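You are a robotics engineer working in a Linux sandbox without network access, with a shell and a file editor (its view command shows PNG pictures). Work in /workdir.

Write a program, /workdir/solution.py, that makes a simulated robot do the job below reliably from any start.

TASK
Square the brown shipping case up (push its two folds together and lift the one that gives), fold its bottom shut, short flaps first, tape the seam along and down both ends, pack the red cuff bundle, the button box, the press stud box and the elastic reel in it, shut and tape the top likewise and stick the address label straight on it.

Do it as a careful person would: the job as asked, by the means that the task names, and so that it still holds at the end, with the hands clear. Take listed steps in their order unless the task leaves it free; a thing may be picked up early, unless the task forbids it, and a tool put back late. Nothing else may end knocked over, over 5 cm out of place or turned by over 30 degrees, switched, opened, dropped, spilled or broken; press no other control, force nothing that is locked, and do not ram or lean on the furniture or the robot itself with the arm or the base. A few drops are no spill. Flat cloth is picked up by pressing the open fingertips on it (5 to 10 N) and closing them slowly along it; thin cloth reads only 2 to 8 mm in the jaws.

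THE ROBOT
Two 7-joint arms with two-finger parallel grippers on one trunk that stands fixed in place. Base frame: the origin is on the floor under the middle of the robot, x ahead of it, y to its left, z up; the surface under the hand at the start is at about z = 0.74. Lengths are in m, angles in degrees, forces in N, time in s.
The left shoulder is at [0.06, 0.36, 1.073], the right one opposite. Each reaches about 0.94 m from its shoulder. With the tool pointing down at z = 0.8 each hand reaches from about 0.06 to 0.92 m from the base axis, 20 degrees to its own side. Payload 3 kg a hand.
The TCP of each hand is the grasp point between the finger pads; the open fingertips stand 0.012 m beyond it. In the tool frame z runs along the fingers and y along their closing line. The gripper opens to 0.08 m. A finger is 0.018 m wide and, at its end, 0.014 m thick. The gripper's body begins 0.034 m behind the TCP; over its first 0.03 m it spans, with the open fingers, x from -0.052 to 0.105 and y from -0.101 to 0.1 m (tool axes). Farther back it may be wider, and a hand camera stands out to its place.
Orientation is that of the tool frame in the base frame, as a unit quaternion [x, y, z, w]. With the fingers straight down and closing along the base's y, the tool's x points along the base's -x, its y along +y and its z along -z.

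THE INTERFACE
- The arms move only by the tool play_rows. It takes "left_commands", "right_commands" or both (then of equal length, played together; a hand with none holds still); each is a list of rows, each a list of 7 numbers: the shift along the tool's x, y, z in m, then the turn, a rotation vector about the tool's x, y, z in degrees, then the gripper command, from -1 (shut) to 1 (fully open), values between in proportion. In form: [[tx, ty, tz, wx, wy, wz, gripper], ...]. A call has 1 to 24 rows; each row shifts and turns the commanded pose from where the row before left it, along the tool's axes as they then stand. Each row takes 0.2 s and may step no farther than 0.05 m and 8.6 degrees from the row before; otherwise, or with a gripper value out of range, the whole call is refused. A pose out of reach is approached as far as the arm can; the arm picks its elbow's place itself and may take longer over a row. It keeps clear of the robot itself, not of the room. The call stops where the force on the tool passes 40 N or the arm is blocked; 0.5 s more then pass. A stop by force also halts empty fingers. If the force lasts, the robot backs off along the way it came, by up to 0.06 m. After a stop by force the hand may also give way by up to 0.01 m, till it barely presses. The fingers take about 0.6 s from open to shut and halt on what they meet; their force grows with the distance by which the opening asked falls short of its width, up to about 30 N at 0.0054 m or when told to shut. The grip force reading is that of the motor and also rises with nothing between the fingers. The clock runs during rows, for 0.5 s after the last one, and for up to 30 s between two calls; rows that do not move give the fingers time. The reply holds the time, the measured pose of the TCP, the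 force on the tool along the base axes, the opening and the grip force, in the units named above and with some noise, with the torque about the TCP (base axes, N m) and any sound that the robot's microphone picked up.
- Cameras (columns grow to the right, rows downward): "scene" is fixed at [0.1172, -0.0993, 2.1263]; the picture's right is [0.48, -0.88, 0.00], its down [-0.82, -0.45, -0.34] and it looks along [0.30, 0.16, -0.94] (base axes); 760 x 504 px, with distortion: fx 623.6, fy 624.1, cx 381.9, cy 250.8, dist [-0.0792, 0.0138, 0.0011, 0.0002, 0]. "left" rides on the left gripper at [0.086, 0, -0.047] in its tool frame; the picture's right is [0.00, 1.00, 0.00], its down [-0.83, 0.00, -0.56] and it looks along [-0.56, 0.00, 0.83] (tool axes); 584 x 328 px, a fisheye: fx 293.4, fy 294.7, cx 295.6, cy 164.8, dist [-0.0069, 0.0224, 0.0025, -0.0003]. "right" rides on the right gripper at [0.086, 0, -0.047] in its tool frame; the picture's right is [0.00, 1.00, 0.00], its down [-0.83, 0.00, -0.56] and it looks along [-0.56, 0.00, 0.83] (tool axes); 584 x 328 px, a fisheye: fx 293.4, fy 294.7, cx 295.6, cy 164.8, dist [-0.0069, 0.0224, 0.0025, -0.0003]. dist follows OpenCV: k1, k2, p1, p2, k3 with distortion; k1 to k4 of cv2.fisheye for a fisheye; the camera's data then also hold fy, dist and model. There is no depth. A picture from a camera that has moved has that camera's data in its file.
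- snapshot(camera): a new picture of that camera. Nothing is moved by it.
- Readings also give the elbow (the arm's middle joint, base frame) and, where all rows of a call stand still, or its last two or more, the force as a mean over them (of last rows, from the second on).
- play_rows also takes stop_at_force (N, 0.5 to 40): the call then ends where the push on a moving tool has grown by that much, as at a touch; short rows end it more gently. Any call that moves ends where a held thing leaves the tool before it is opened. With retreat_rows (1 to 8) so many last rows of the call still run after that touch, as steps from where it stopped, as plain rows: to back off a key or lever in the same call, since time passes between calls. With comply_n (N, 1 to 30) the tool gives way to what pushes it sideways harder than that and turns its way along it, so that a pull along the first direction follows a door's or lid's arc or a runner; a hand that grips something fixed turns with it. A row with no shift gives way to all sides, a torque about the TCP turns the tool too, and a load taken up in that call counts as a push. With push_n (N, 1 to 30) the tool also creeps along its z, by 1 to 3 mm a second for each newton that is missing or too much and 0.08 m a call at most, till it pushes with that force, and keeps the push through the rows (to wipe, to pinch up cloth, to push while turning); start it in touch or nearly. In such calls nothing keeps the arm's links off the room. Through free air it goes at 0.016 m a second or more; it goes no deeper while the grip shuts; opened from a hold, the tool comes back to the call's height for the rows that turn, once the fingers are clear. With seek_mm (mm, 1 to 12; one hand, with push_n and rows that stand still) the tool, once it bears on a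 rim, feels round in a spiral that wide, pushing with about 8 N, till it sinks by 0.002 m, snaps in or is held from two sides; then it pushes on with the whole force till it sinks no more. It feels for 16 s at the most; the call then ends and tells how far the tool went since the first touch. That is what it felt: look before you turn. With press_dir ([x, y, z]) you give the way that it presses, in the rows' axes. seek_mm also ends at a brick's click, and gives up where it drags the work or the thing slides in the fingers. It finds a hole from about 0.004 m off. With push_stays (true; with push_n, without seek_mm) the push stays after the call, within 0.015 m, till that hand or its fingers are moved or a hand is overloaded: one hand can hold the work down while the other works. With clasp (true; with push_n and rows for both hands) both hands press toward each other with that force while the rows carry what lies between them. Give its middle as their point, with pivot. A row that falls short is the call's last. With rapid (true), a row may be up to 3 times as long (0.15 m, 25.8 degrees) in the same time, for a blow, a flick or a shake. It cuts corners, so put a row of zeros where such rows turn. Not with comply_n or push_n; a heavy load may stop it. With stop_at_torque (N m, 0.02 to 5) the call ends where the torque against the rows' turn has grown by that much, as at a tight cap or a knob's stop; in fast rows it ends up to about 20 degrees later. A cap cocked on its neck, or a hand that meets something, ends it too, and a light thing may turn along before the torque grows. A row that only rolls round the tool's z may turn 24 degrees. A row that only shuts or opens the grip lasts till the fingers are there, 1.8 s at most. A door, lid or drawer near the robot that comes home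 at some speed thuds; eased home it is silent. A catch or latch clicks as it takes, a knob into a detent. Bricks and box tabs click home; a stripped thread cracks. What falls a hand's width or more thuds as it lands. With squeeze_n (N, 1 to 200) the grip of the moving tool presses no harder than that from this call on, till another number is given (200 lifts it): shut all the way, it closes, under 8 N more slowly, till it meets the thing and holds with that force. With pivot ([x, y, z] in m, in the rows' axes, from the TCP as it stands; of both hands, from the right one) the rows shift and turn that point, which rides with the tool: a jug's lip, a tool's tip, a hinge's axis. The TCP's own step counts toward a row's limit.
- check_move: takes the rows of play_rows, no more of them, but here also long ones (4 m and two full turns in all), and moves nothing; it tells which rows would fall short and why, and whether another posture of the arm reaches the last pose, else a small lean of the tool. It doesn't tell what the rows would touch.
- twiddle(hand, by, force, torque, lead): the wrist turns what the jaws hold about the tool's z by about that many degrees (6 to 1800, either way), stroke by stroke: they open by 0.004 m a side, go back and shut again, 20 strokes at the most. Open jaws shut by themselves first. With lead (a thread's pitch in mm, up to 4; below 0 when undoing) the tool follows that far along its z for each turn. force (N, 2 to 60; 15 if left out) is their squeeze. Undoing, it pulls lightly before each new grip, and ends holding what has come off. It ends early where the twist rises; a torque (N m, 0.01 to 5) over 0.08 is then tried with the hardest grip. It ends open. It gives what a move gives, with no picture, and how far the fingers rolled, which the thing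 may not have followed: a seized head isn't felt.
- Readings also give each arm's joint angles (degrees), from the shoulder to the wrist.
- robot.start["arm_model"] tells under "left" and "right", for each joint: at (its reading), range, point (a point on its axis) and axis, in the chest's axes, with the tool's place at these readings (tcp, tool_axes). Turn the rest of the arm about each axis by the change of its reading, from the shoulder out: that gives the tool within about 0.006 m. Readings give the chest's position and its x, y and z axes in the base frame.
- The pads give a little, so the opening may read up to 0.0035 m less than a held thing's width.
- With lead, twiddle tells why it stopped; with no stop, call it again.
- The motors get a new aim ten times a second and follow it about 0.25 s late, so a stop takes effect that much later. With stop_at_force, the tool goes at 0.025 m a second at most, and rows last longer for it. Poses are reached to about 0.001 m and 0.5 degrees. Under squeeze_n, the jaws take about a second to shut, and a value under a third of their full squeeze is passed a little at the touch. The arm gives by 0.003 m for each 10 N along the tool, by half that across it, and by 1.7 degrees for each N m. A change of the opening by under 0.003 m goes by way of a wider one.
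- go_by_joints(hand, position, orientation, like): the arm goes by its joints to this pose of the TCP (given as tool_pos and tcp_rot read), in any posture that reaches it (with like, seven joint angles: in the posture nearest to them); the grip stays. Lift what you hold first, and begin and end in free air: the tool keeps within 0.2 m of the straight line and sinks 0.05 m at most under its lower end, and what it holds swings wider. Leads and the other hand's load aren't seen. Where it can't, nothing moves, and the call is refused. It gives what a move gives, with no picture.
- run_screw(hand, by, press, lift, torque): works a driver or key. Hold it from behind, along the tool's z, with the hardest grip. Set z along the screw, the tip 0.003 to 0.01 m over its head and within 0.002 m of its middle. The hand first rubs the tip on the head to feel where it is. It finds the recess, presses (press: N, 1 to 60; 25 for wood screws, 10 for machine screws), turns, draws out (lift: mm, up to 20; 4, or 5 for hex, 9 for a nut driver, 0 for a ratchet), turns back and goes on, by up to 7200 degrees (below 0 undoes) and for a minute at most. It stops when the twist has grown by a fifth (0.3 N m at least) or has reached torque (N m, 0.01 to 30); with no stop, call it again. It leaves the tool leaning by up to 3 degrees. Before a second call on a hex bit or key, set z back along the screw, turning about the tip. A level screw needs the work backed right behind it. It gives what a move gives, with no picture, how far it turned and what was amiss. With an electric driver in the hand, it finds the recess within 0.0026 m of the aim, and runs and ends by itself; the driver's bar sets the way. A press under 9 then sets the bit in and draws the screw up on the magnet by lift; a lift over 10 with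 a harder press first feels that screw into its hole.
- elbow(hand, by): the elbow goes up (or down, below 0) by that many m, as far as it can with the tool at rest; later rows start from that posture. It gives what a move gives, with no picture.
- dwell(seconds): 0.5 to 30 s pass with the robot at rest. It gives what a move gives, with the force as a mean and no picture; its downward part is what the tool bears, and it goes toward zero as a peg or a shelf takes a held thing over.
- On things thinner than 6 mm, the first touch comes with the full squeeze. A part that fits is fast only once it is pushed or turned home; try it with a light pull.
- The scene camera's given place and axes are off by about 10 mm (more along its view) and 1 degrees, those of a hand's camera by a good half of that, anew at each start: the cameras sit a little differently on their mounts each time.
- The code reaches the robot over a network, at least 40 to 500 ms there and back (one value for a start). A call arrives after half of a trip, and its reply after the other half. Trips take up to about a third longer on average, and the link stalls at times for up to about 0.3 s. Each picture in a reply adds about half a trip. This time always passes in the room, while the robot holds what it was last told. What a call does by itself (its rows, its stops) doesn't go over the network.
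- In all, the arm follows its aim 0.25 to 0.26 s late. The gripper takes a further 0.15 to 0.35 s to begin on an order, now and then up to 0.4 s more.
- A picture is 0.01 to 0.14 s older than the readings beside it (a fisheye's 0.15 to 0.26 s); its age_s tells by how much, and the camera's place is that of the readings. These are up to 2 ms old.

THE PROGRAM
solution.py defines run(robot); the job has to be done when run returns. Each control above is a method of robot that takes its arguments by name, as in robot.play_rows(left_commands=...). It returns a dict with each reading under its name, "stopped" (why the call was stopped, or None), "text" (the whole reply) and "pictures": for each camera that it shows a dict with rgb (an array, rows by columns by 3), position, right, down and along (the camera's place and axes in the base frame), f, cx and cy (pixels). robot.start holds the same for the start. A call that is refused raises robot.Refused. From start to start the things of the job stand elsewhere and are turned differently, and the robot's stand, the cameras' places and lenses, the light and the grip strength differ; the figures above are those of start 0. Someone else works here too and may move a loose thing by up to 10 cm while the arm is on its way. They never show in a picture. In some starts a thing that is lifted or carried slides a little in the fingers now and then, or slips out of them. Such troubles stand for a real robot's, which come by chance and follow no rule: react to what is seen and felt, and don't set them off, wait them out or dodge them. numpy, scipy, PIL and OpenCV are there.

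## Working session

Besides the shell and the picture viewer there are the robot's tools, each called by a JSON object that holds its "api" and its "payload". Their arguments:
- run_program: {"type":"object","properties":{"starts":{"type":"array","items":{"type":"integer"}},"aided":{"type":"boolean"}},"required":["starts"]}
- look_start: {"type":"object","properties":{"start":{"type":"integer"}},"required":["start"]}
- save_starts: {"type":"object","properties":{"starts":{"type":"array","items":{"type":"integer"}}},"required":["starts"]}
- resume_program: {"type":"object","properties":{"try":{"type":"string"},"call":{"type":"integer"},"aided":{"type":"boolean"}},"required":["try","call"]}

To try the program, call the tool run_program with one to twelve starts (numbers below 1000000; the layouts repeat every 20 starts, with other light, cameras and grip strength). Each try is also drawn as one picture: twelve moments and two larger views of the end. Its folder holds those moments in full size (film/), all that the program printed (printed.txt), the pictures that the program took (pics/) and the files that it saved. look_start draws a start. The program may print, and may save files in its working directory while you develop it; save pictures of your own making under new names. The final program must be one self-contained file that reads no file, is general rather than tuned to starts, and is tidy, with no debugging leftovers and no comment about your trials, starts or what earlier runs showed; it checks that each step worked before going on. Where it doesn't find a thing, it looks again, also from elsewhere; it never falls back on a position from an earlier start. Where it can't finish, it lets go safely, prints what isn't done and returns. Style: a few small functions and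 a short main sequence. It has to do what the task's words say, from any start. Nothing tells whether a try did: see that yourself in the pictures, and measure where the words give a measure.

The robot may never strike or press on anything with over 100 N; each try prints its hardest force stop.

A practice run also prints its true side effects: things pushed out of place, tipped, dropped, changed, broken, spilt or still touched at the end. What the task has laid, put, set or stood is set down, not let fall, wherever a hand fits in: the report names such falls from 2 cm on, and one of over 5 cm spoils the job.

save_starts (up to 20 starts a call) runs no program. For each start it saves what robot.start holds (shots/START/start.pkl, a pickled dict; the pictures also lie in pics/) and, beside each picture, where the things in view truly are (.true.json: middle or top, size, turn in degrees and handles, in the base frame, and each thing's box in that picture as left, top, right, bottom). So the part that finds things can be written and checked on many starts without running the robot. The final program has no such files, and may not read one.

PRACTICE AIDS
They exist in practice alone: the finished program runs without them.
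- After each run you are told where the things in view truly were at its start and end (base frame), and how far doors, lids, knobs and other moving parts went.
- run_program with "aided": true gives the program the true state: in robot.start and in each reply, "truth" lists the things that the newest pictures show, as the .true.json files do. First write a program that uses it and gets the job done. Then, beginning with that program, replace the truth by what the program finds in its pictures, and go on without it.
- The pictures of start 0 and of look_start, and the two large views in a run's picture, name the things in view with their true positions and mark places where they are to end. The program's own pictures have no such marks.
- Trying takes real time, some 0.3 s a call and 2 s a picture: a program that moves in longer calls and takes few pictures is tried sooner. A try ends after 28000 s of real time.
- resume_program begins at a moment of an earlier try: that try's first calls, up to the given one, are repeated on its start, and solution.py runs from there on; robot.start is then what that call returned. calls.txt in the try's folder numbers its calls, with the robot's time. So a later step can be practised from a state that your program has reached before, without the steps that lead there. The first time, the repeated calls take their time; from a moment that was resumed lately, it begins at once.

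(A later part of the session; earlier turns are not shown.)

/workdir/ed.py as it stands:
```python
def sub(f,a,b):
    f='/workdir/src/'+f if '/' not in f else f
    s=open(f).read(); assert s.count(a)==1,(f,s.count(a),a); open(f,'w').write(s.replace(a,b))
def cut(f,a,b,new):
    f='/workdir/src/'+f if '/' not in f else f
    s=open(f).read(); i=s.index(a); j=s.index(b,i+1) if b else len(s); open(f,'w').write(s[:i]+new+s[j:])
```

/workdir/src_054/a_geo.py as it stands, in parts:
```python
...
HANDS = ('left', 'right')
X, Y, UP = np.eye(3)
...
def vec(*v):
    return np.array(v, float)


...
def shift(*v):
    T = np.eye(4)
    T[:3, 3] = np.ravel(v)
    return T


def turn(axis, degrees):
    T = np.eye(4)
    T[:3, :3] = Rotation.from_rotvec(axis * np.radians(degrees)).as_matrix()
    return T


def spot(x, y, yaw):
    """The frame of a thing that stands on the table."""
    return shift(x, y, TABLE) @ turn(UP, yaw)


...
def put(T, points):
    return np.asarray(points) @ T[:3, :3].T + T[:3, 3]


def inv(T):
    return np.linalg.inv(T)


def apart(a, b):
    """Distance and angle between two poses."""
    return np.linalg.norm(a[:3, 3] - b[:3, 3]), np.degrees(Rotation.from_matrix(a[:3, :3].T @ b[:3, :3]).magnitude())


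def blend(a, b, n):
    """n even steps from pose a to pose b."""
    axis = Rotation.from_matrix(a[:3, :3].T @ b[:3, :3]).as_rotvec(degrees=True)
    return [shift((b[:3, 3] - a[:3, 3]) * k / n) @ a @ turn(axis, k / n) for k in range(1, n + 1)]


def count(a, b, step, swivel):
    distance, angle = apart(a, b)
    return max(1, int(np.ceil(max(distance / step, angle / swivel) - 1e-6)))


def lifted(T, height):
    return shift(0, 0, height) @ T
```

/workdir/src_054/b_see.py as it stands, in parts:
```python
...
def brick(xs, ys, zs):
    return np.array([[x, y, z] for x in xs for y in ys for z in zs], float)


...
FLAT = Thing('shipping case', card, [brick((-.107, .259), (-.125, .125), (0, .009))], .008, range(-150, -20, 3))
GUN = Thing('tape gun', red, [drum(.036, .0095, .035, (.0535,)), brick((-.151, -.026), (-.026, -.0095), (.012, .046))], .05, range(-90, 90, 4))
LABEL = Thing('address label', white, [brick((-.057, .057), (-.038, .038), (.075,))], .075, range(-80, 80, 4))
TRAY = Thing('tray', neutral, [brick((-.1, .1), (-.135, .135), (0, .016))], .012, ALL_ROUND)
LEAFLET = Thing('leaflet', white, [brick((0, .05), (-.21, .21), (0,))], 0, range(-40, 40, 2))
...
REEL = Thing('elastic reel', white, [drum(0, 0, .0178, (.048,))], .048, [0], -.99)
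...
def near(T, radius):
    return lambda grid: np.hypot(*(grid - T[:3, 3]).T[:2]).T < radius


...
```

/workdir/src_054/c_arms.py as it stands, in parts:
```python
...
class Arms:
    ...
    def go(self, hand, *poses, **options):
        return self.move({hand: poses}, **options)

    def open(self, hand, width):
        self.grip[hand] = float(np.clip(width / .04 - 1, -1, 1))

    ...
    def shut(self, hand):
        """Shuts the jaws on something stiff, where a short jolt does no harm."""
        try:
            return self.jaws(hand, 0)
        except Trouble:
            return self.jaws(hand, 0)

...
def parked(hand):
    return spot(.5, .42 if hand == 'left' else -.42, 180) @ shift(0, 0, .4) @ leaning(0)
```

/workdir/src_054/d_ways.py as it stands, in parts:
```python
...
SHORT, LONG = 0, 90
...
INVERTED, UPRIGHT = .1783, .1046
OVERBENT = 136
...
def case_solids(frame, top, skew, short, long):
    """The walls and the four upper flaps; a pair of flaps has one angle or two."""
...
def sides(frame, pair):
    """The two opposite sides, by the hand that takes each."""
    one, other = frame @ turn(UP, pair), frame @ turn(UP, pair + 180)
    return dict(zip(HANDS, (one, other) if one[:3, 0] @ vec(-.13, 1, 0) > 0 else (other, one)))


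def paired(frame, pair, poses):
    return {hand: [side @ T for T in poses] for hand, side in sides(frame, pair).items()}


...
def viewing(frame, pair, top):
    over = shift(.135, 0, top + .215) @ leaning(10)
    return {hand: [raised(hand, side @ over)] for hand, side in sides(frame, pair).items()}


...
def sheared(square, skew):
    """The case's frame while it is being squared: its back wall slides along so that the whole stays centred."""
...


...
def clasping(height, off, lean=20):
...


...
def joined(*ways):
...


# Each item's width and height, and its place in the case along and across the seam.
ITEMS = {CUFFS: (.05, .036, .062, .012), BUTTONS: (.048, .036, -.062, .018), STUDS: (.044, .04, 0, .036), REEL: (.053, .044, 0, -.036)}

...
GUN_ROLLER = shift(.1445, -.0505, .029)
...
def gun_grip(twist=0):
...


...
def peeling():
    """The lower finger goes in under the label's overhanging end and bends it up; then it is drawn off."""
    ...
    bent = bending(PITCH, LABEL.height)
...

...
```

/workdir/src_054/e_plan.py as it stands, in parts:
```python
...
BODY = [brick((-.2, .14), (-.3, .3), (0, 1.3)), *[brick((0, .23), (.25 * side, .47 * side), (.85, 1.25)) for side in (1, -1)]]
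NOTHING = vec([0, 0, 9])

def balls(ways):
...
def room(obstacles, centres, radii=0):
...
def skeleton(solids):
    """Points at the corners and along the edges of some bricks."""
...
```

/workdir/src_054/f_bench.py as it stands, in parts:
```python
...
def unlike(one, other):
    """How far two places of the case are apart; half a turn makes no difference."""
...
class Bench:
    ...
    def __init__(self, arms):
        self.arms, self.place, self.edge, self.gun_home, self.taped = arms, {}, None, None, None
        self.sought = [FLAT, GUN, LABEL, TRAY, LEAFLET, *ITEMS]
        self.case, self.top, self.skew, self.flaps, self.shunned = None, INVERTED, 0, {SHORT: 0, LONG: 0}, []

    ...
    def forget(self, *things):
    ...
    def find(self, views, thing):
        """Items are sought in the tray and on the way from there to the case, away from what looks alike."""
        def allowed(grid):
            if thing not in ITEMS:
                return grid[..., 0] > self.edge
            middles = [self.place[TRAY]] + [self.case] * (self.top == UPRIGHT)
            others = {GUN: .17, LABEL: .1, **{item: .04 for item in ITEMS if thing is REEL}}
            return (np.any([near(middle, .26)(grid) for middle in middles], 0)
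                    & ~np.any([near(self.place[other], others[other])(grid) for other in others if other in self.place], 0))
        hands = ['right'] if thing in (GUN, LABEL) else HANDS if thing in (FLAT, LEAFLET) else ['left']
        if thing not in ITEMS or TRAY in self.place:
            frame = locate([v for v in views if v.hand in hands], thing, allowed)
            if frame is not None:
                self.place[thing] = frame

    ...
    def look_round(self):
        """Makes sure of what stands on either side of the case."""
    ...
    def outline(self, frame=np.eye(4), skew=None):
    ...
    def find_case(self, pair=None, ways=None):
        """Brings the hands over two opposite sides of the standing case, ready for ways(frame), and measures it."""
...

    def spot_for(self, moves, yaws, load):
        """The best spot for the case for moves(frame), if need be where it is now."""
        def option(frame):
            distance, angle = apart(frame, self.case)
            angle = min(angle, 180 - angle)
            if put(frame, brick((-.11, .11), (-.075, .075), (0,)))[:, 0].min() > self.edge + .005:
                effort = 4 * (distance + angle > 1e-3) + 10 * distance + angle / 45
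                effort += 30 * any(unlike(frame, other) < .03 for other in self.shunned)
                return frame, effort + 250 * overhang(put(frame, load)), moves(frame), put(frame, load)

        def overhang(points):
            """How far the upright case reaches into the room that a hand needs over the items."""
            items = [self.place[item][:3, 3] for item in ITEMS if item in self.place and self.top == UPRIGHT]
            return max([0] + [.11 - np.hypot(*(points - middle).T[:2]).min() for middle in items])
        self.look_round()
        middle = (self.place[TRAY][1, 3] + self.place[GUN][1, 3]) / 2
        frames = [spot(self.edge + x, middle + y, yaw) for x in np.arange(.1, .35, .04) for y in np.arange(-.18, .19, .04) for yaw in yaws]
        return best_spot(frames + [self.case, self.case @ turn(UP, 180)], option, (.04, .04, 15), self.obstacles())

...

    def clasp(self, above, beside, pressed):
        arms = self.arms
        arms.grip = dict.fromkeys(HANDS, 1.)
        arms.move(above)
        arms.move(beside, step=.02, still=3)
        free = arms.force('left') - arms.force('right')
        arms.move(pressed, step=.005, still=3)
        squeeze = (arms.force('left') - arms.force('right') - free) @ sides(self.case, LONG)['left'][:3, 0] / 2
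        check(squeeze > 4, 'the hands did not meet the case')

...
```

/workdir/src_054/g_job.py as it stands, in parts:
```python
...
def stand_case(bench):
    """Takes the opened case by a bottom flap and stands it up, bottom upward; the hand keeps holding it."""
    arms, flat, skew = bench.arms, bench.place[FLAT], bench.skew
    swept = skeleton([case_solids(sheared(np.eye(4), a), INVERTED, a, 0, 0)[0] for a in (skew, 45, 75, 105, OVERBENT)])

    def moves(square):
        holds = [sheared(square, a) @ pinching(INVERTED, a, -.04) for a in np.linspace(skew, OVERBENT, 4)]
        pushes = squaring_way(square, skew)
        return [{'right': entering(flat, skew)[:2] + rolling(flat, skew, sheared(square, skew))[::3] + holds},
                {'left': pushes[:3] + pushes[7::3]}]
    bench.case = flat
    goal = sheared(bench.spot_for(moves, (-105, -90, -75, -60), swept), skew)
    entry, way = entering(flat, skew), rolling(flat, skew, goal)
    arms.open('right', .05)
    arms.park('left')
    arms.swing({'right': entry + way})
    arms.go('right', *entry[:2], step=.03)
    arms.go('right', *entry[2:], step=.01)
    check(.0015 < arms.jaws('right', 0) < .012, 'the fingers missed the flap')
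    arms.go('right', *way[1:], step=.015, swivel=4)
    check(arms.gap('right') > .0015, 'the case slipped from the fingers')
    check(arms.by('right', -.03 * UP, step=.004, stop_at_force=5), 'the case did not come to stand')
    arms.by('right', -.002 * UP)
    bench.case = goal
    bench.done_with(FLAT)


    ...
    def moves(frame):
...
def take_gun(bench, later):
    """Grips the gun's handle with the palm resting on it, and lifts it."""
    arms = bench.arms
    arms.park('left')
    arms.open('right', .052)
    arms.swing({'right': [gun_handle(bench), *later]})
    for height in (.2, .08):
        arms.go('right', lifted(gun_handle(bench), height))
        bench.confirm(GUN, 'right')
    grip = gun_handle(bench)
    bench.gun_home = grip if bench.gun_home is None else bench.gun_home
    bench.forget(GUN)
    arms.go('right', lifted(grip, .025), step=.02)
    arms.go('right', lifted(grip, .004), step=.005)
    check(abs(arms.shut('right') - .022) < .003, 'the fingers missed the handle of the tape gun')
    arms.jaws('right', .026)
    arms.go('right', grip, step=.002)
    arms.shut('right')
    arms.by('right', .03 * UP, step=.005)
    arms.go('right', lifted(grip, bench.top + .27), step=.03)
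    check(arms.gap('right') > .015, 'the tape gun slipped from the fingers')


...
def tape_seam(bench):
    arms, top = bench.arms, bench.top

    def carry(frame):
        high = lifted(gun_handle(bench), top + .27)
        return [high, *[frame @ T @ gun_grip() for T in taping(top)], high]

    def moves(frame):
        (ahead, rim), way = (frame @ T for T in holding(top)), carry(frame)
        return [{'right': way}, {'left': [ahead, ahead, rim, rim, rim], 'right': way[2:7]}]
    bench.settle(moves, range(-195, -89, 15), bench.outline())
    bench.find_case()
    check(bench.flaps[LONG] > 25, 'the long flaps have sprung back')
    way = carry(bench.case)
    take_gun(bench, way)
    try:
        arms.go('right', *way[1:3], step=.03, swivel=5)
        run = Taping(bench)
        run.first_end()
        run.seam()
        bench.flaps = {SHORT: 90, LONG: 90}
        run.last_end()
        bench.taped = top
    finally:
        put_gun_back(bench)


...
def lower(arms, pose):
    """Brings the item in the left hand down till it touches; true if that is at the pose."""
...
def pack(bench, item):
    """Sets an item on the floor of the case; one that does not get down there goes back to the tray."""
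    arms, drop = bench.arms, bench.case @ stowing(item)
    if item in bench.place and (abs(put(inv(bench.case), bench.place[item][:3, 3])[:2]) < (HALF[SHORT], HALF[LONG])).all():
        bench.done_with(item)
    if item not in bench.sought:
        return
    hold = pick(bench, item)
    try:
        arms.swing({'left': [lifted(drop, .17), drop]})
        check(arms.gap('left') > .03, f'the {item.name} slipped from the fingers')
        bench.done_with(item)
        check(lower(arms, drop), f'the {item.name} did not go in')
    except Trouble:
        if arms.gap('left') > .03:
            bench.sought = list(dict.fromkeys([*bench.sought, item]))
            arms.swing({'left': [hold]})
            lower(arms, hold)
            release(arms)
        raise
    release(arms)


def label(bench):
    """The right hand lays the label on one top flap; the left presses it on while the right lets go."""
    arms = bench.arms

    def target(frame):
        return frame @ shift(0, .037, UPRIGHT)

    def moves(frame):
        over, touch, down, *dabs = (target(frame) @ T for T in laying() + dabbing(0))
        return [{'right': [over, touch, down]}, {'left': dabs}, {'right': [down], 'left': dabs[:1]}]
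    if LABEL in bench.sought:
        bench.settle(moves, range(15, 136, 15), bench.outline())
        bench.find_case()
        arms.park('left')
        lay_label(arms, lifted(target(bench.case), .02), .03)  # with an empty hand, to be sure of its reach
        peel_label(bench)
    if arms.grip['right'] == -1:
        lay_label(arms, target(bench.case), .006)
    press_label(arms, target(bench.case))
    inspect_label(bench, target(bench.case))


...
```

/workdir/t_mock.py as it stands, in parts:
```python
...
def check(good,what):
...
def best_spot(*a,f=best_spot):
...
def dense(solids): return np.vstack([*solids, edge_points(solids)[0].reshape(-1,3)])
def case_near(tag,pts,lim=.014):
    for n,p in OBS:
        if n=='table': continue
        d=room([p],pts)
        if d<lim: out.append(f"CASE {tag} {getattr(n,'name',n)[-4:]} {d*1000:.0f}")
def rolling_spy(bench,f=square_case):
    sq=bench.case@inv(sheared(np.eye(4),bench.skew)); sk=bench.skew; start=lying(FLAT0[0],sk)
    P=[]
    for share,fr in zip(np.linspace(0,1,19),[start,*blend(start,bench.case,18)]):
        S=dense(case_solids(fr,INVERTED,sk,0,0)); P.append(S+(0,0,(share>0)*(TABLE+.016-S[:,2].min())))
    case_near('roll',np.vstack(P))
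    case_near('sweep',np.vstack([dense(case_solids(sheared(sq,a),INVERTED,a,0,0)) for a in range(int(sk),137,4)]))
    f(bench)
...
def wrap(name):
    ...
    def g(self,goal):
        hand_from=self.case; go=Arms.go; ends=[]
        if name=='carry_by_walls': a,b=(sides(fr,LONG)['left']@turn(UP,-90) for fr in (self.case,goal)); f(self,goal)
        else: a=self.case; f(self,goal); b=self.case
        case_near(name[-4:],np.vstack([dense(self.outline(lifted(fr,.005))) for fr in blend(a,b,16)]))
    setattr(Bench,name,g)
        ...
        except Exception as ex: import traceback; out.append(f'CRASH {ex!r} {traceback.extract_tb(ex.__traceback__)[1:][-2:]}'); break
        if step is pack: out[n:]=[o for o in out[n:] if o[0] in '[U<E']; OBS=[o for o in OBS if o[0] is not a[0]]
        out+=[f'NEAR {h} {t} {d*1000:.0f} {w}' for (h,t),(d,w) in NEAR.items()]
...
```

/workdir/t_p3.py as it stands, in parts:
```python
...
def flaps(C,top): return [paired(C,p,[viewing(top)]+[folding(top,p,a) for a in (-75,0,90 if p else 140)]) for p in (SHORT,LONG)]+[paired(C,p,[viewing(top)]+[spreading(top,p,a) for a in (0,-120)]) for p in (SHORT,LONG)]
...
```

View /tmp/m.png

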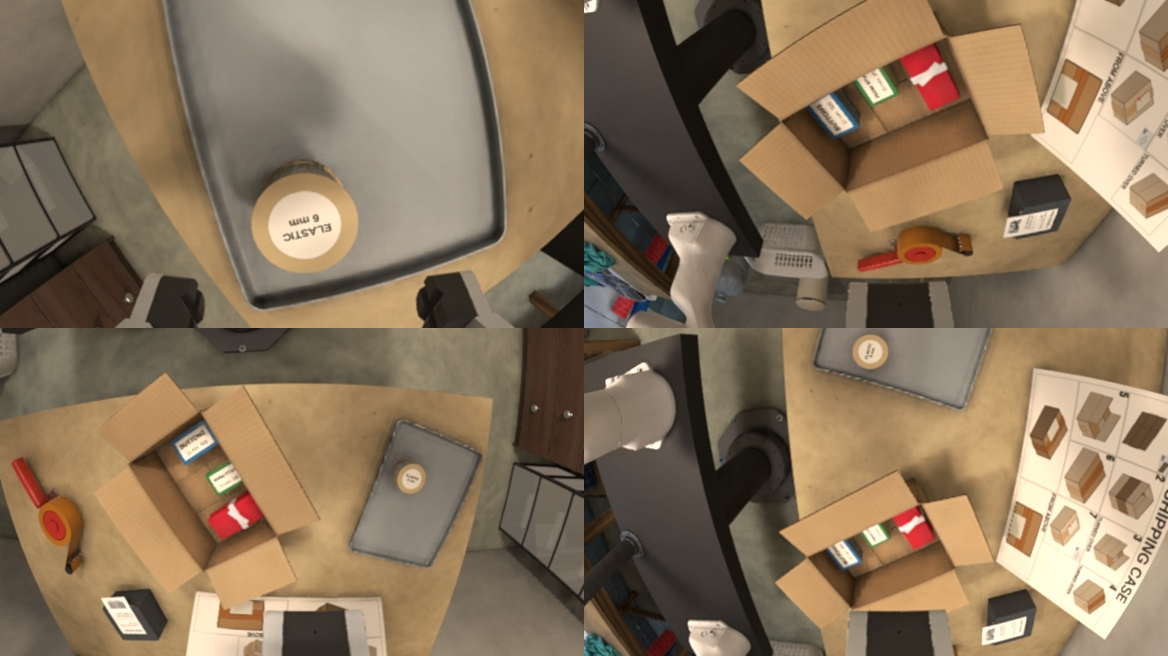

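View /tmp/m2.png

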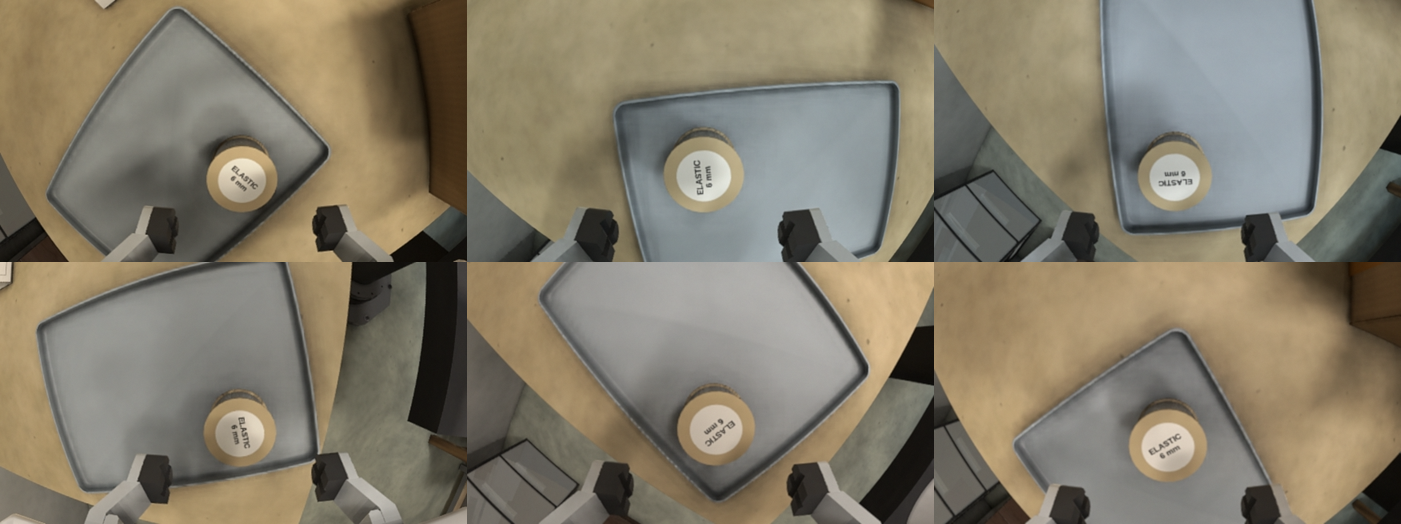

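```bash
cd /workdir && ./show 054_start114 352 410 200; sed -n '/#8/,/#9/p' runs/054_start114/log.txt; ./show 054_start103 325 352 230
```

```text
352 860s by_joints:533 l [.535 .116 1.11 ] F[ .9 .3 -.2] T.04 g.0476 m62
353 862s lower:1530 l [.535 .114 .879] F[-.4 .3 -.6] T.05 g.0476 m51
354 866s lower:1531 l [.534 .115 .794] F[ .2 . -.6] T.02 g.0476 m53 touch@19
355 869s jaws:490 l [.535 .115 .794] F[ . .4 -.3] T.04 g.0547 m53
356 871s release:1537 l [.533 .116 .965] F[.4 .2 .8] T.02 g.0547 m52
357 873s rise:526 l [.534 .116 1.11 ] F[ .6 -.6 -.8] T.03 g.0598 m62
358 876s by_joints:533 l [.592 .425 1.111] F[-.5 .1 .7] T.03 g.0598 m56
359 878s pick:1517 l [.59 .426 .86 ] F[ . -.7 .7] T.06 g.0598 m64
360 880s confirm:966 l [.59 .426 .86 ] F[-.1 .1 -.4] T.02 g.0598 m64
361 snap left ['confirm:966'] 
362 882s pick:1520 l [.591 .425 .816] F[ .2 -.5 .2] T.05 g.0598 m64
363 884s pick:1522 l [.593 .423 .782] F[-.6 . .9] T.02 g.0598 m62
364 887s jaws:490 l [.593 .423 .782] F[-.1 .3 -.7] T.04 g.0438 m62
365 889s pick:1524 l [.591 .422 .981] F[ .4 -.2 -1.7] T.02 g.0438 m68
366 891s rise:526 l [.594 .423 1.11 ] F[ .2 .8 -2.8] T.07 g.0438 m56
367 894s by_joints:533 l [.58 .07 1.111] F[ .9 . -1.5] T.06 g.0438 m59
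368 896s lower:1530 l [.583 .071 .878] F[-2.5 .1 2.2] T.06 g.0437 m52
369 898s lower:1531 l [.582 .071 .879] F[-.3 .8 -1.1] T.07 g.0437 m52 touch@2
370 900s rise:526 l [.582 .072 1.11 ] F[ . .3 -1.9] T.07 g.0437 m59
371 903s by_joints:533 l [.592 .425 1.11 ] F[-.2 . -1.4] T.02 g.0437 m56
372 905s lower:1530 l [.593 .426 .871] F[ .4 .5 -.8] T.07 g.0437 m65
373 910s lower:1531 l [.593 .425 .784] F[ .2 . -.1] T.06 g.0437 m62 touch@20
374 912s jaws:490 l [.592 .424 .784] F[ .1 .6 -.7] T.04 g.0507 m62
375 915s release:1537 l [.594 .422 .955] F[-.1 -.7 .2] T.03 g.0507 m67
376 916s rise:526 l [.592 .422 1.11 ] F[ .5 . -.7] T.01 g.0507 m56
377 919s by_joints:533 l [.549 .188 1.11 ] F[ . -.1 .9] T.03 g.0507 m51
378 922s by_joints:533 r [ .548 -.082 1.11 ] F[.3 .2 .2] T.05 g.0 m58
379 923s find_case:987 l [.548 .188 1.11 ] F[-.1 -.6 .1] T.02 g.0507 m51 r [ .548 -.082 1.11 ] F[-.9 -.2 .7] T.02 g.0 m58
380 snap left ['find_case:987'] 
381 snap right ['find_case:987'] 
382 928s by_joints:533 r [ .5 -.42 1.14] F[ .2 .3 -.3] T.06 g.0 m44
383 931s by_joints:533 l [.5 .42 1.14] F[1.3 . .1] T.05 g.0507 m44
384 933s by_joints:533 r [ .451 -.22 1.194] F[-.5 -.7 .1] T.05 g.0 m57
385 935s by_joints:533 l [.452 .22 1.194] F[.5 .4 .6] T.04 g.0507 m57
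386 936s survey:931 l [.452 .22 1.194] F[-.2 .2 -.1] T.03 g.0507 m57 r [ .453 -.22 1.194] F[-.6 .2 -.1] T.05 g.0 m57
387 937s survey:932 l [.452 .22 1.194] F[ .5 -.1 .1] T.04 g.0507 m57 r [ .453 -.22 1.194] F[-.5 -.4 -.2] T.02 g.0 m57
388 snap left ['survey:932'] 
389 snap right ['survey:932'] 
390 941s survey:931 l [.551 .322 1.2 ] F[.1 . .2] T.03 g.0507 m61 r [ .551 -.322 1.199] F[-.3 . .6] T.02 g.0 m61
391 943s survey:932 l [.551 .322 1.2 ] F[-.6 . . ] T.03 g.0507 m61 r [ .55 -.322 1.199] F[-.3 .3 -.3] T.03 g.0 m61
392 snap left ['survey:932'] 
393 snap right ['survey:932'] 
394 947s survey:931 l [.676 .209 1.188] F[-.6 -.1 -.3] T.03 g.0507 m59 r [ .676 -.208 1.187] F[-.3 .2 -.5] T.04 g.0 m59
395 948s survey:932 l [.676 .209 1.187] F[-.7 . -.8] T.00 g.0507 m59 r [ .676 -.208 1.187] F[-.4 -.8 -.1] T.06 g.0 m59
396 snap left ['survey:932'] 
397 snap right ['survey:932'] 
398 954s by_joints:533 r [ .5 -.419 1.141] F[-.2 .6 -.2] T.03 g.0 m44
399 959s by_joints:533 l [.59 .427 1.11 ] F[-.9 .6 .5] T.02 g.0507 m56
400 961s pick:1517 l [.588 .424 .863] F[ .4 .5 -.9] T.03 g.0594 m64
401 962s confirm:966 l [.588 .424 .863] F[ .5 -.1 -.5] T.05 g.0594 m63
402 snap left ['confirm:966'] 
403 964s pick:1520 l [.589 .426 .818] F[. .5 .6] T.03 g.0594 m64
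404 967s pick:1522 l [.591 .427 .781] F[-.4 .2 .5] T.05 g.0594 m62
405 969s jaws:490 l [.591 .427 .781] F[ .1 .6 -.5] T.02 g.0437 m62
406 972s pick:1524 l [.59 .426 .981] F[ .1 .2 -1.4] T.08 g.0437 m68
407 973s rise:526 l [.587 .429 1.108] F[-.5 .1 -2.4] T.08 g.0437 m57
408 976s by_joints:533 l [.581 .069 1.11 ] F[-.4 -.5 -1.3] T.04 g.0437 m59
409 979s lower:1530 l [.583 .068 .875] F[ .1 -.1 -.3] T.04 g.0437 m53
410 984s lower:1531 l [.581 .067 .781] F[-.1 -.4 .2] T.08 g.0437 m58 touch@20
#8 pack the press stud box (call 356, t 871)
  best of 2: 180 16 cpu 0
  refit press stud box tint 0.04 [-0.     -0.0009 -0.25  ]
TROUBLE Trying to pack the press stud box: the press stud box did not go in ['pack:1552', 'check:26'] call 375
    fit measure [  0.55    0.053 -62.25   89.938] 0.54
    edges [ 89. -61. -65. -71. -68.] 0.51
    edges [ 90. -60. -65. -71. -67.] 0.51
  case [  0.5499   0.0519 -61.625 ] skew 90 flaps -63 -69 moved 2  | 
  best of 2: 180 16 cpu 0
  refit press stud box tint 0.04 [ 0.0001 -0.0006 -0.375 ]
#9 pack the elastic reel (call 412, t 989)
325 819s by_joints:533 r [ .522 -.173 1.11 ] F[-.9 .4 .9] T.03 g.0 m47
326 821s find_case:987 l [.522 .096 1.11 ] F[-.8 1. .7] T.04 g.0003 m52 r [ .521 -.174 1.11 ] F[ .1 -.1 -.5] T.05 g.0 m47
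327 snap left ['find_case:987'] 
328 snap right ['find_case:987'] 
329 827s by_joints:533 r [ .499 -.42 1.14 ] F[-.9 -.2 -.6] T.01 g.0 m44
330 829s by_joints:533 l [.687 .282 1.11 ] F[ .2 -.4 -.3] T.01 g.0003 m44
331 831s pick:1517 l [.688 .283 .858] F[ .4 -.8 1. ] T.02 g.0661 m58
332 832s confirm:966 l [.687 .283 .857] F[-.3 .2 -.6] T.02 g.0661 m58
333 snap left ['confirm:966'] 
334 835s pick:1520 l [.686 .282 .813] F[-.7 -.3 .6] T.04 g.0661 m57
335 837s pick:1522 l [.687 .281 .776] F[-.5 -1. -.2] T.05 g.0661 m53
336 840s jaws:490 l [.687 .281 .776] F[-.3 .2 .8] T.02 g.0495 m53
337 842s pick:1524 l [.686 .281 .976] F[ .4 -.4 -.9] T.07 g.0495 m56
338 844s rise:526 l [.686 .281 1.11 ] F[-.5 .3 -.9] T.03 g.0495 m45
339 846s by_joints:533 l [ .585 -.044 1.11 ] F[ .2 .4 -.2] T.07 g.0495 m60
340 848s lower:1530 l [ .585 -.044 .878] F[-.2 -.1 -.4] T.06 g.0495 m66
341 853s lower:1531 l [ .585 -.044 .791] F[-.2 -.5 -.7] T.08 g.0495 m56 touch@20
342 856s jaws:490 l [ .585 -.044 .791] F[-.1 -.3 .2] T.01 g.0564 m56
343 858s release:1537 l [ .584 -.044 .96 ] F[ .8 .4 -.8] T.05 g.0564 m68
344 860s rise:526 l [ .585 -.044 1.109] F[ .7 .1 -.9] T.05 g.0633 m60
345 863s by_joints:533 l [.65 .405 1.11 ] F[ .1 -.8 .6] T.04 g.0633 m62
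346 865s pick:1517 l [.649 .403 .857] F[ .2 -.6 1.1] T.02 g.0633 m62
347 866s confirm:966 l [.649 .404 .857] F[ .2 -.1 -.1] T.06 g.0633 m62
348 snap left ['confirm:966'] 
349 869s pick:1520 l [.65 .405 .813] F[ .5 -1.1 .6] T.04 g.0633 m63
350 871s pick:1522 l [.65 .403 .777] F[-.6 -.3 -.3] T.02 g.0633 m61
351 874s jaws:490 l [.649 .404 .778] F[-.9 -1.1 .2] T.06 g.0479 m61
352 876s pick:1524 l [.651 .405 .925] F[-1.1 .3 1.8] T.07 g.0 m62 stopped in row 8 (left hand): the held thing left the tool; the commanded pose is now the measured one
```

```bash
cd /workdir && python t_ends.py 054 && echo done
```

```text
done
```

View /tmp/m.png

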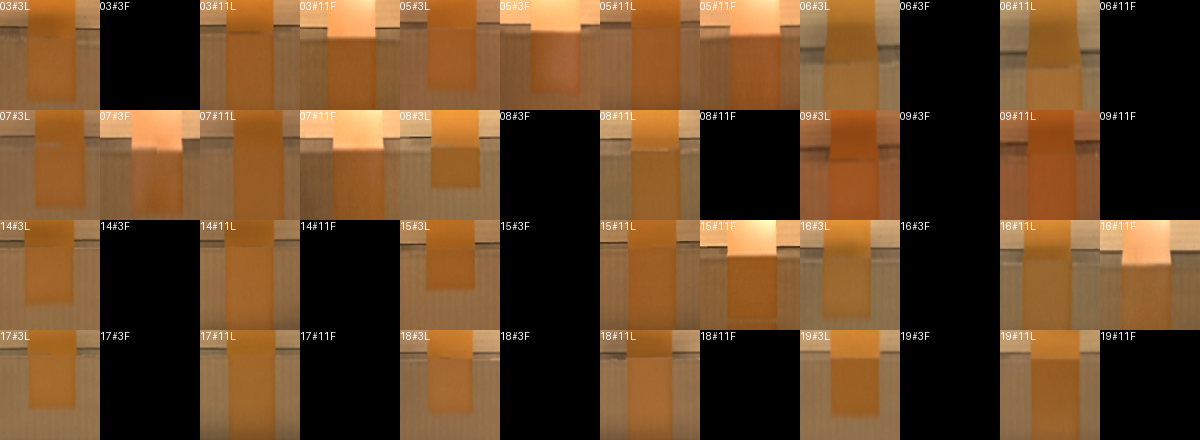

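```bash
cd /workdir && ./show 054_start107 385 400 230 | grep -n -i -B2 -A2 "reach" | head -20; cat > /tmp/e1.py <<'E'
from ed import *
# items
sub('d_ways.py', "STUDS: (.044, .04, 0, .036)", "STUDS: (.044, .04, 0, .033)")
cut('f_bench.py', "            middles = [self.place[TRAY]]", "        hands = ['right'] if", '''            middles = [self.place[TRAY]] + [self.case] * (self.top == UPRIGHT)
            known, others = {**self.place, **self.packed}, {GUN: .17, LABEL: .1, **{item: .04 for item in ITEMS if thing is REEL}}
            return (np.any([near(middle, .26)(grid) for middle in middles], 0)
                    & ~np.any([near(known[other], others[other])(grid) for other in others if other in known], 0))
''')
sub('f_bench.py', "self.sought = [FLAT, GUN, LABEL, TRAY, LEAFLET, *ITEMS]", "self.sought, self.packed = [FLAT, GUN, LABEL, TRAY, LEAFLET, *ITEMS], {}")
E
cat ed.py
```

```text
1:385 856s rise:526 l [ .464 -.165 .938] F[-1.2 -.1 -.3] T.03 g.0547 m9 left hand out of reach, approached as far as the arm can: row 1 (row 1: the arm would meet the other arm; short by .037 m and .0 degrees)
2:386 856s rise:526 l [ .464 -.165 .938] F[-1. -.3 .5] T.04 g.0547 m9 left hand out of reach, approached as far as the arm can: row 1 (row 1: the arm would meet the other arm; short by .044 m and .0 degrees)
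3-387 860s rise:526 l [ .365 -.02 1.111] F[.6 .1 .5] T.05 g.0547 m27
4-388 864s by_joints:533 l [ .515 -.069 1.11 ] F[-.9 .4 .2] T.08 g.0547 m66
def sub(f,a,b):
    f='/workdir/src/'+f if '/' not in f else f
    s=open(f).read(); assert s.count(a)==1,(f,s.count(a),a); open(f,'w').write(s.replace(a,b))
def cut(f,a,b,new):
    f='/workdir/src/'+f if '/' not in f else f
    s=open(f).read(); i=s.index(a); j=s.index(b,i+1) if b else len(s); open(f,'w').write(s[:i]+new+s[j:])
```

```bash
cd /workdir && ./show 054_start107 372 392 260; ./jo 054_start107 left 372 392; ./jo 054_start107 right 360 392
```

```text
372 830s confirm:966 l [.459 .184 .857] F[-.7 .3 -.4] T.03 g.0635 m43
373 snap left ['confirm:966'] 
374 832s pick:1520 l [.462 .182 .812] F[-.3 .2 .1] T.03 g.0635 m44
375 834s pick:1522 l [.461 .183 .777] F[-.3 -.1 -.3] T.05 g.0635 m44
376 836s jaws:490 l [.461 .182 .778] F[ 1.2 .1 -.8] T.04 g.0478 m44
377 838s pick:1524 l [.462 .182 .976] F[ .4 .4 -2.4] T.02 g.0478 m47
378 840s rise:526 l [.463 .182 1.109] F[-.5 .7 -1.8] T.05 g.0478 m59
379 842s by_joints:533 l [ .41 -.086 1.11 ] F[-.8 1. -1.6] T.06 g.0478 m36
380 844s lower:1530 l [ .467 -.164 .875] F[ . . -.9] T.03 g.0478 m13
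381 849s lower:1531 l [ .464 -.164 .791] F[-.2 -1. -.7] T.11 g.0478 m11 touch@20
382 852s jaws:490 l [ .464 -.164 .791] F[-1.1 .5 -.2] T.04 g.0548 m11
383 854s release:1537 l [ .466 -.165 .936] F[-.3 -1.2 .1] T.02 g.0547 m9 left hand out of reach, approached as far as the arm can: row 7 (row 7: the arm would meet the other arm; short by .023 m and .0 degrees)
384 855s let_go:1102 l [ .465 -.165 .936] F[ .9 -.2 . ] T.03 g.0547 m9 left hand out of reach, approached as far as the arm can: row 1 (row 1: the arm would meet the other arm; short by .01 m and .0 degrees)
385 856s rise:526 l [ .464 -.165 .938] F[-1.2 -.1 -.3] T.03 g.0547 m9 left hand out of reach, approached as far as the arm can: row 1 (row 1: the arm would meet the other arm; short by .037 m and .0 degrees)
386 856s rise:526 l [ .464 -.165 .938] F[-1. -.3 .5] T.04 g.0547 m9 left hand out of reach, approached as far as the arm can: row 1 (row 1: the arm would meet the other arm; short by .044 m and .0 degrees)
387 860s rise:526 l [ .365 -.02 1.111] F[.6 .1 .5] T.05 g.0547 m27
388 864s by_joints:533 l [ .515 -.069 1.11 ] F[-.9 .4 .2] T.08 g.0547 m66
389 867s by_joints:533 r [ .515 -.339 1.11 ] F[-.5 1. 1. ] T.01 g.0 m42
390 868s find_case:987 l [ .515 -.069 1.11 ] F[-1. -.2 -.3] T.02 g.0547 m66 r [ .515 -.339 1.11 ] F[ .2 -.7 .8] T.03 g.0 m42
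391 snap left ['find_case:987'] 
392 snap right ['find_case:987'] 
372 play_ [ 26  15  -1 131  -3  58  -5] [0.46 0.18 0.86] [0.21 0.29 1.36] 
374 play_ [ 26  22  -1 130  -3  53  -4] [0.46 0.18 0.81] [0.23 0.28 1.34] 
375 play_ [ 26  26  -1 130  -3  49  -4] [0.46 0.18 0.78] [0.25 0.27 1.32] 
377 play_ [ 25   3   0 127  -3  75  -5] [0.46 0.18 0.98] [0.15 0.31 1.38] 
378 play_ [ 24  -4   1 115  -3  94  -6] [0.46 0.18 1.11] [0.11 0.33 1.39] 
379 go_by [ 60  26  -6  74  -7 113 -66] [ 0.41 -0.09  1.11] [0.17 0.18 1.32] [ 60  26  -6  75  -7 112 -65]
380 play_ [ 57  60  -3  51  -6 102 -64] [ 0.47 -0.16  0.88] [0.24 0.1  1.16] 
381 play_ [ 56  68  -2  49  -7  96 -62] [ 0.46 -0.16  0.79] [0.25 0.09 1.12] 
383 play_ [ 56  58  -2  47  -8 109 -64] [ 0.47 -0.17  0.94] [0.24 0.1  1.17] 
387 play_ [ -5  72 108  92 -54 138 -17] [ 0.36 -0.02  1.11] [0.36 0.31 1.19] 
388 go_by [ 24   9  19 104   5  61 -50] [ 0.51 -0.07  1.11] [0.17 0.29 1.38] [ 27   9  15 104   6  61 -51]
360 play_ [ -4 -20  -4 130  -1  71  -7] [ 0.5  -0.42  1.14] [ 0.03 -0.36  1.4 ] 
389 go_by [  2 -18  -3 132  10  66 -95] [ 0.52 -0.34  1.11] [ 0.05 -0.37  1.4 ] [  2 -18  -3 132  10  66 -95]
```

```bash
cd /workdir && cat >> /tmp/e1.py <<'E'
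sub('c_arms.py', "spot(.5, .42 if hand == 'left' else -.42, 180)", "spot(.45, .52 if hand == 'left' else -.52, 180)")
sub('g_job.py', '''        check(lower(arms, drop), f'the {item.name} did not go in')
    except Trouble:''', '''        check(lower(arms, drop), f'the {item.name} did not go in')
        bench.packed[item] = drop
    except Trouble:''')
# the gun
sub('g_job.py', '''    bench.gun_home = grip if bench.gun_home is None else bench.gun_home
    bench.forget(GUN)
    arms.go('right', lifted(grip, .025), step=.02)
    arms.go('right', lifted(grip, .004), step=.005)
    check(abs(arms.shut('right') - .022) < .003, 'the fingers missed the handle of the tape gun')
''', '''    bench.forget(GUN)
    check(not arms.go('right', lifted(grip, .012), step=.005, stop_at_force=8), 'the fingers came down on something')
    arms.go('right', lifted(grip, .004), step=.005)
    check(abs(arms.shut('right') - .022) < .003, 'the fingers missed the handle of the tape gun')
    bench.gun_home = grip if bench.gun_home is None else bench.gun_home
''')
# room for errands, for the sweep and on the way
sub('e_plan.py', "NOTHING = vec([0, 0, 9])", "ERRANDS = {GUN: [GUN_ROLLER @ gun_grip()], LABEL: peeling()}\nNOTHING = vec([0, 0, 9])")
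cut('f_bench.py', "    def spot_for(", "    def clasp(", '''    def spot_for(self, moves, yaws, load, fetched=None):
        """The best spot for the case for moves(frame), if need be where it is now."""
        def option(frame):
            distance, angle = apart(frame, self.case)
            angle = min(angle, 180 - angle)
            if put(frame, brick((-.11, .11), (-.075, .075), (0,)))[:, 0].min() > self.edge + .005:
                effort = 4 * (distance + angle > 1e-3) + 10 * distance + angle / 45
                effort += 30 * any(unlike(frame, other) < .03 for other in self.shunned)
                return frame, effort + 250 * overhang(put(frame, load)) + 600 * hindrance(frame), moves(frame), put(frame, load)

        def overhang(points):
            """How far the upright case reaches into the room that a hand needs over the items."""
            items = [self.place[item][:3, 3] for item in ITEMS if item in self.place and self.top == UPRIGHT]
            return max([0] + [.11 - np.hypot(*(points - middle).T[:2]).min() for middle in items])

        def hindrance(frame):
            """How far the case is in the way of the hand that fetches a thing."""
            if fetched is None:
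                return 0
            return max(0, .03 - room(hull, *balls({'right': [inv(frame) @ self.place[fetched] @ T for T in ERRANDS[fetched]]})))
        self.look_round()
        hull, middle = [ConvexHull(load).equations], (self.place[TRAY][1, 3] + self.place[GUN][1, 3]) / 2
        frames = [spot(self.edge + x, middle + y, yaw) for x in np.arange(.1, .35, .04) for y in np.arange(-.18, .19, .04) for yaw in yaws]
        return best_spot(frames + [self.case, self.case @ turn(UP, 180)], option, (.04, .04, 15), self.obstacles())

    def settle(self, moves, yaws, load, fetched=None):
        """Carries the case to a spot that suits moves(frame): by a flap if they stand, else between the hands."""
        def handling(frame):
            return joined(viewing(frame, LONG, self.top), paired(frame, LONG, [clasping(self.top - .027, .03)]))
        goal = self.spot_for(lambda frame: [*moves(frame), handling(frame)], yaws, skeleton(load), fetched)
        if unlike(goal, self.case) > 1e-4:
            (self.carry_by_flap if abs(self.flaps[LONG]) < 12 and abs(self.flaps[SHORT]) < 30 else self.carry_by_walls)(goal)
        self.case = goal

    def route(self, start, end):
        """The frames that a long side passes; the case turns on the way, or at one end if there is more room."""
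        move, obstacles, load = shift(end[:3, 3] - start[:3, 3]), self.obstacles(), skeleton(self.outline(turn(UP, LONG)))
        routes = [[start] + [frame for a, b in zip(stops, stops[1:]) for frame in blend(a, b, count(a, b, .02, 5))]
                  for stops in ([start, end], [start, move @ start, end], [start, inv(move) @ end, end])]
        return max(routes, key=lambda frames: min(.012, *[room(obstacles, put(frame, load)) for frame in frames]))

    def carry_by_walls(self, goal):
        arms, height = self.arms, self.top - .027

        def ways(frame, off, up=0):
            return paired(frame, LONG, [clasping(height + up, off)])
        self.find_case(LONG, lambda frame: joined(ways(frame, 0), ways(goal, 0)))
        self.clasp(ways(self.case, .03, .09), ways(self.case, .018), ways(self.case, -.005))
        frames = self.route(*(sides(frame, LONG)['left'] for frame in (self.case, goal)))
        arms.move({hand: [lifted(f, .005) @ turn(UP, side) @ clasping(height, -.005) for f in frames]
                   for hand, side in zip(HANDS, (0, 180))}, step=.021, swivel=5.1)
        self.case = goal
        arms.move(joined(ways(goal, -.005, -.001), ways(goal, .02)), step=.005)
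        arms.move(ways(goal, .04, .15))

''')
sub('g_job.py', "bench.settle(moves, range(-195, -89, 15), bench.outline())", "bench.settle(moves, range(-195, -89, 15), bench.outline(), GUN)")
sub('g_job.py', "bench.settle(moves, range(15, 136, 15), bench.outline())", "bench.settle(moves, range(15, 136, 15), bench.outline(), LABEL)")
sub('g_job.py', "    swept = skeleton([case_solids(sheared(np.eye(4), a), INVERTED, a, 0, 0)[0] for a in (skew, 45, 75, 105, OVERBENT)])\n",
 "    swept = 1.06 * skeleton([case_solids(sheared(np.eye(4), a), INVERTED, a, 0, 0)[0] for a in np.linspace(skew, OVERBENT, 13)])\n")
E
PYTHONPATH=. python /tmp/e1.py && python - <<'E'
s=open('/workdir/t_mock.py').read()
s=s.replace("""        if name=='carry_by_walls': a,b=(sides(fr,LONG)['left']@turn(UP,-90) for fr in (self.case,goal)); f(self,goal)
        else: a=self.case; f(self,goal); b=self.case
        case_near(name[-4:],np.vstack([dense(self.outline(lifted(fr,.005))) for fr in blend(a,b,16)]))""","""        if name=='carry_by_walls': F=[fr@turn(UP,90) for fr in self.route(*(sides(fr,LONG)['left'] for fr in (self.case,goal)))]; f(self,goal)
        else: a=self.case; f(self,goal); F=blend(a,self.case,16)
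        case_near(name[-4:],np.vstack([dense(self.outline(lifted(fr,.005))) for fr in F]),.01)""")
s=s.replace("def case_near(tag,pts,lim=.014)","def case_near(tag,pts,lim=.025)").replace("np.vstack(P))","np.vstack(P),.014)")
s=s.replace("if o[0] in '[U<E']","if o[0] in '[UE']")
open('/workdir/t_mock.py','w').write(s)
E
time ./mock '(5,7,10,17,18,4)'
```

```text
4 | rais (0.56,-0.03,-106)10 (0.54,-0.03,-105)10 (0.55,-0.10,-105)6 | fold (0.59,-0.06,-45)10 | tape (0.64,-0.06,165)1 <ease0r:6 h0/body:6 h1/body:6> NEAR r body -1 roll:1450 | turn (0.55,-0.10,-30)10 | open (0.52,-0.06,-15)6 | tape (0.63,-0.00,173)8 | labe (0.55,-0.06,15)10 t 1142 calls 443
5 | rais (0.44,-0.06,-94)-2 <h0/ gun:5 h0/ gun:6> (0.44,-0.06,-94)3 (0.54,-0.04,-90)6 (0.58,-0.09,-90)3 | squa CASE sweep tray 19 | fold (0.51,-0.06,-15)10 | tape (0.59,-0.02,169)-23 <load/flet:0 ease0r:1 h0/body:1> CASE alls flet -5 [r1 take_gun] NEAR r body -6 roll:1450 | turn (0.55,-0.06,-15)11 CASE alls flet -5 | open (0.52,-0.12,60)-0 <ease2r:6 elbow1:7> | tape (0.59,-0.07,-165)-15 <h0/ gun:2 h1/ gun:2 ease0r:3> CASE alls flet 8 [r2 take_gun] NEAR r body -2 roll:1450 | labe (0.55,-0.06,15)12 CASE alls flet 8 t 1158 calls 450
7 | rais (0.50,-0.23,-105)6 (0.50,-0.23,-105)16 (0.62,-0.18,-105)4 (0.63,-0.23,-105)5 | squa CASE roll abel 9 CASE roll flet 11 CASE sweep tray 23 | fold (0.60,-0.17,-30)10 | tape (0.67,-0.17,173)-23 <load/flet:0 ease0r:1 ease1r:2> CASE alls abel 10 CASE alls flet -5 [r1 take_gun] NEAR r body -5 roll:1450 | turn (0.56,-0.29,-15)10 CASE alls abel -1 CASE alls flet -5 | open (0.52,-0.22,-34)2 <h2/abel:7 ease0r:8 h3/abel:8> | tape (0.66,-0.20,176)-18 <load/flet:2 h0/body:2 h1/body:2> CASE alls abel -1 CASE alls flet 2 [r3 take_gun] NEAR r body -4 roll:1450 | labe (0.54,-0.15,15)9 CASE alls abel 3 CASE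 alls flet 2 t 1165 calls 449
10 | rais (0.41,-0.03,-67)10 (0.41,-0.03,-67)16 (0.54,-0.04,-113)9 (0.58,-0.05,-105)8 | fold (0.54,-0.09,-30)7 | tape (0.59,0.04,176)-7 <load/flet:4 load/tray:5 h0/body:7> CASE alls tray 9 CASE alls flet 10 NEAR r body 4 roll:1450 | turn (0.54,-0.05,-15)11 CASE alls tray 9 CASE alls flet 10 | open (0.49,-0.07,-26)3 | tape (0.59,0.04,173)-0 <load/tray:6 load/flet:7 h0/body:7> CASE alls tray 8 NEAR r body 4 roll:1450 | labe (0.54,-0.01,15)11 CASE alls tray 8 t 1163 calls 451
17 | rais (0.39,0.06,-88)-0 <h0/ gun:6 h0/tray:7> (0.39,0.06,-88)6 (0.51,0.06,-88)7 (0.56,-0.00,-90)5 NEAR l tray 1 work:1185 | squa CASE roll abel 14 CASE sweep tray 22 CASE sweep abel 24 | fold (0.50,-0.06,-15)9 | tape (0.58,0.08,-172)2 | turn (0.54,0.06,-15)11 | open (0.54,-0.01,56)3 | tape (0.58,0.08,-172)2 | labe (0.54,0.10,15)7 t 1159 calls 450
18 | rais (0.51,-0.11,-90)9 (0.51,-0.11,-90)16 (0.59,-0.11,-105)7 (0.60,-0.16,-105)6 | fold (0.60,-0.12,-45)10 | tape (0.68,-0.06,165)5 | turn (0.60,-0.24,-15)10 | open (0.52,-0.10,-15)4 | pack ERRAND  box 9 | tape (0.68,-0.08,176)7 | labe (0.56,-0.08,15)10 t 1160 calls 449
real	1m31.914s
user	2m59.294s
sys	0m0.421s
```

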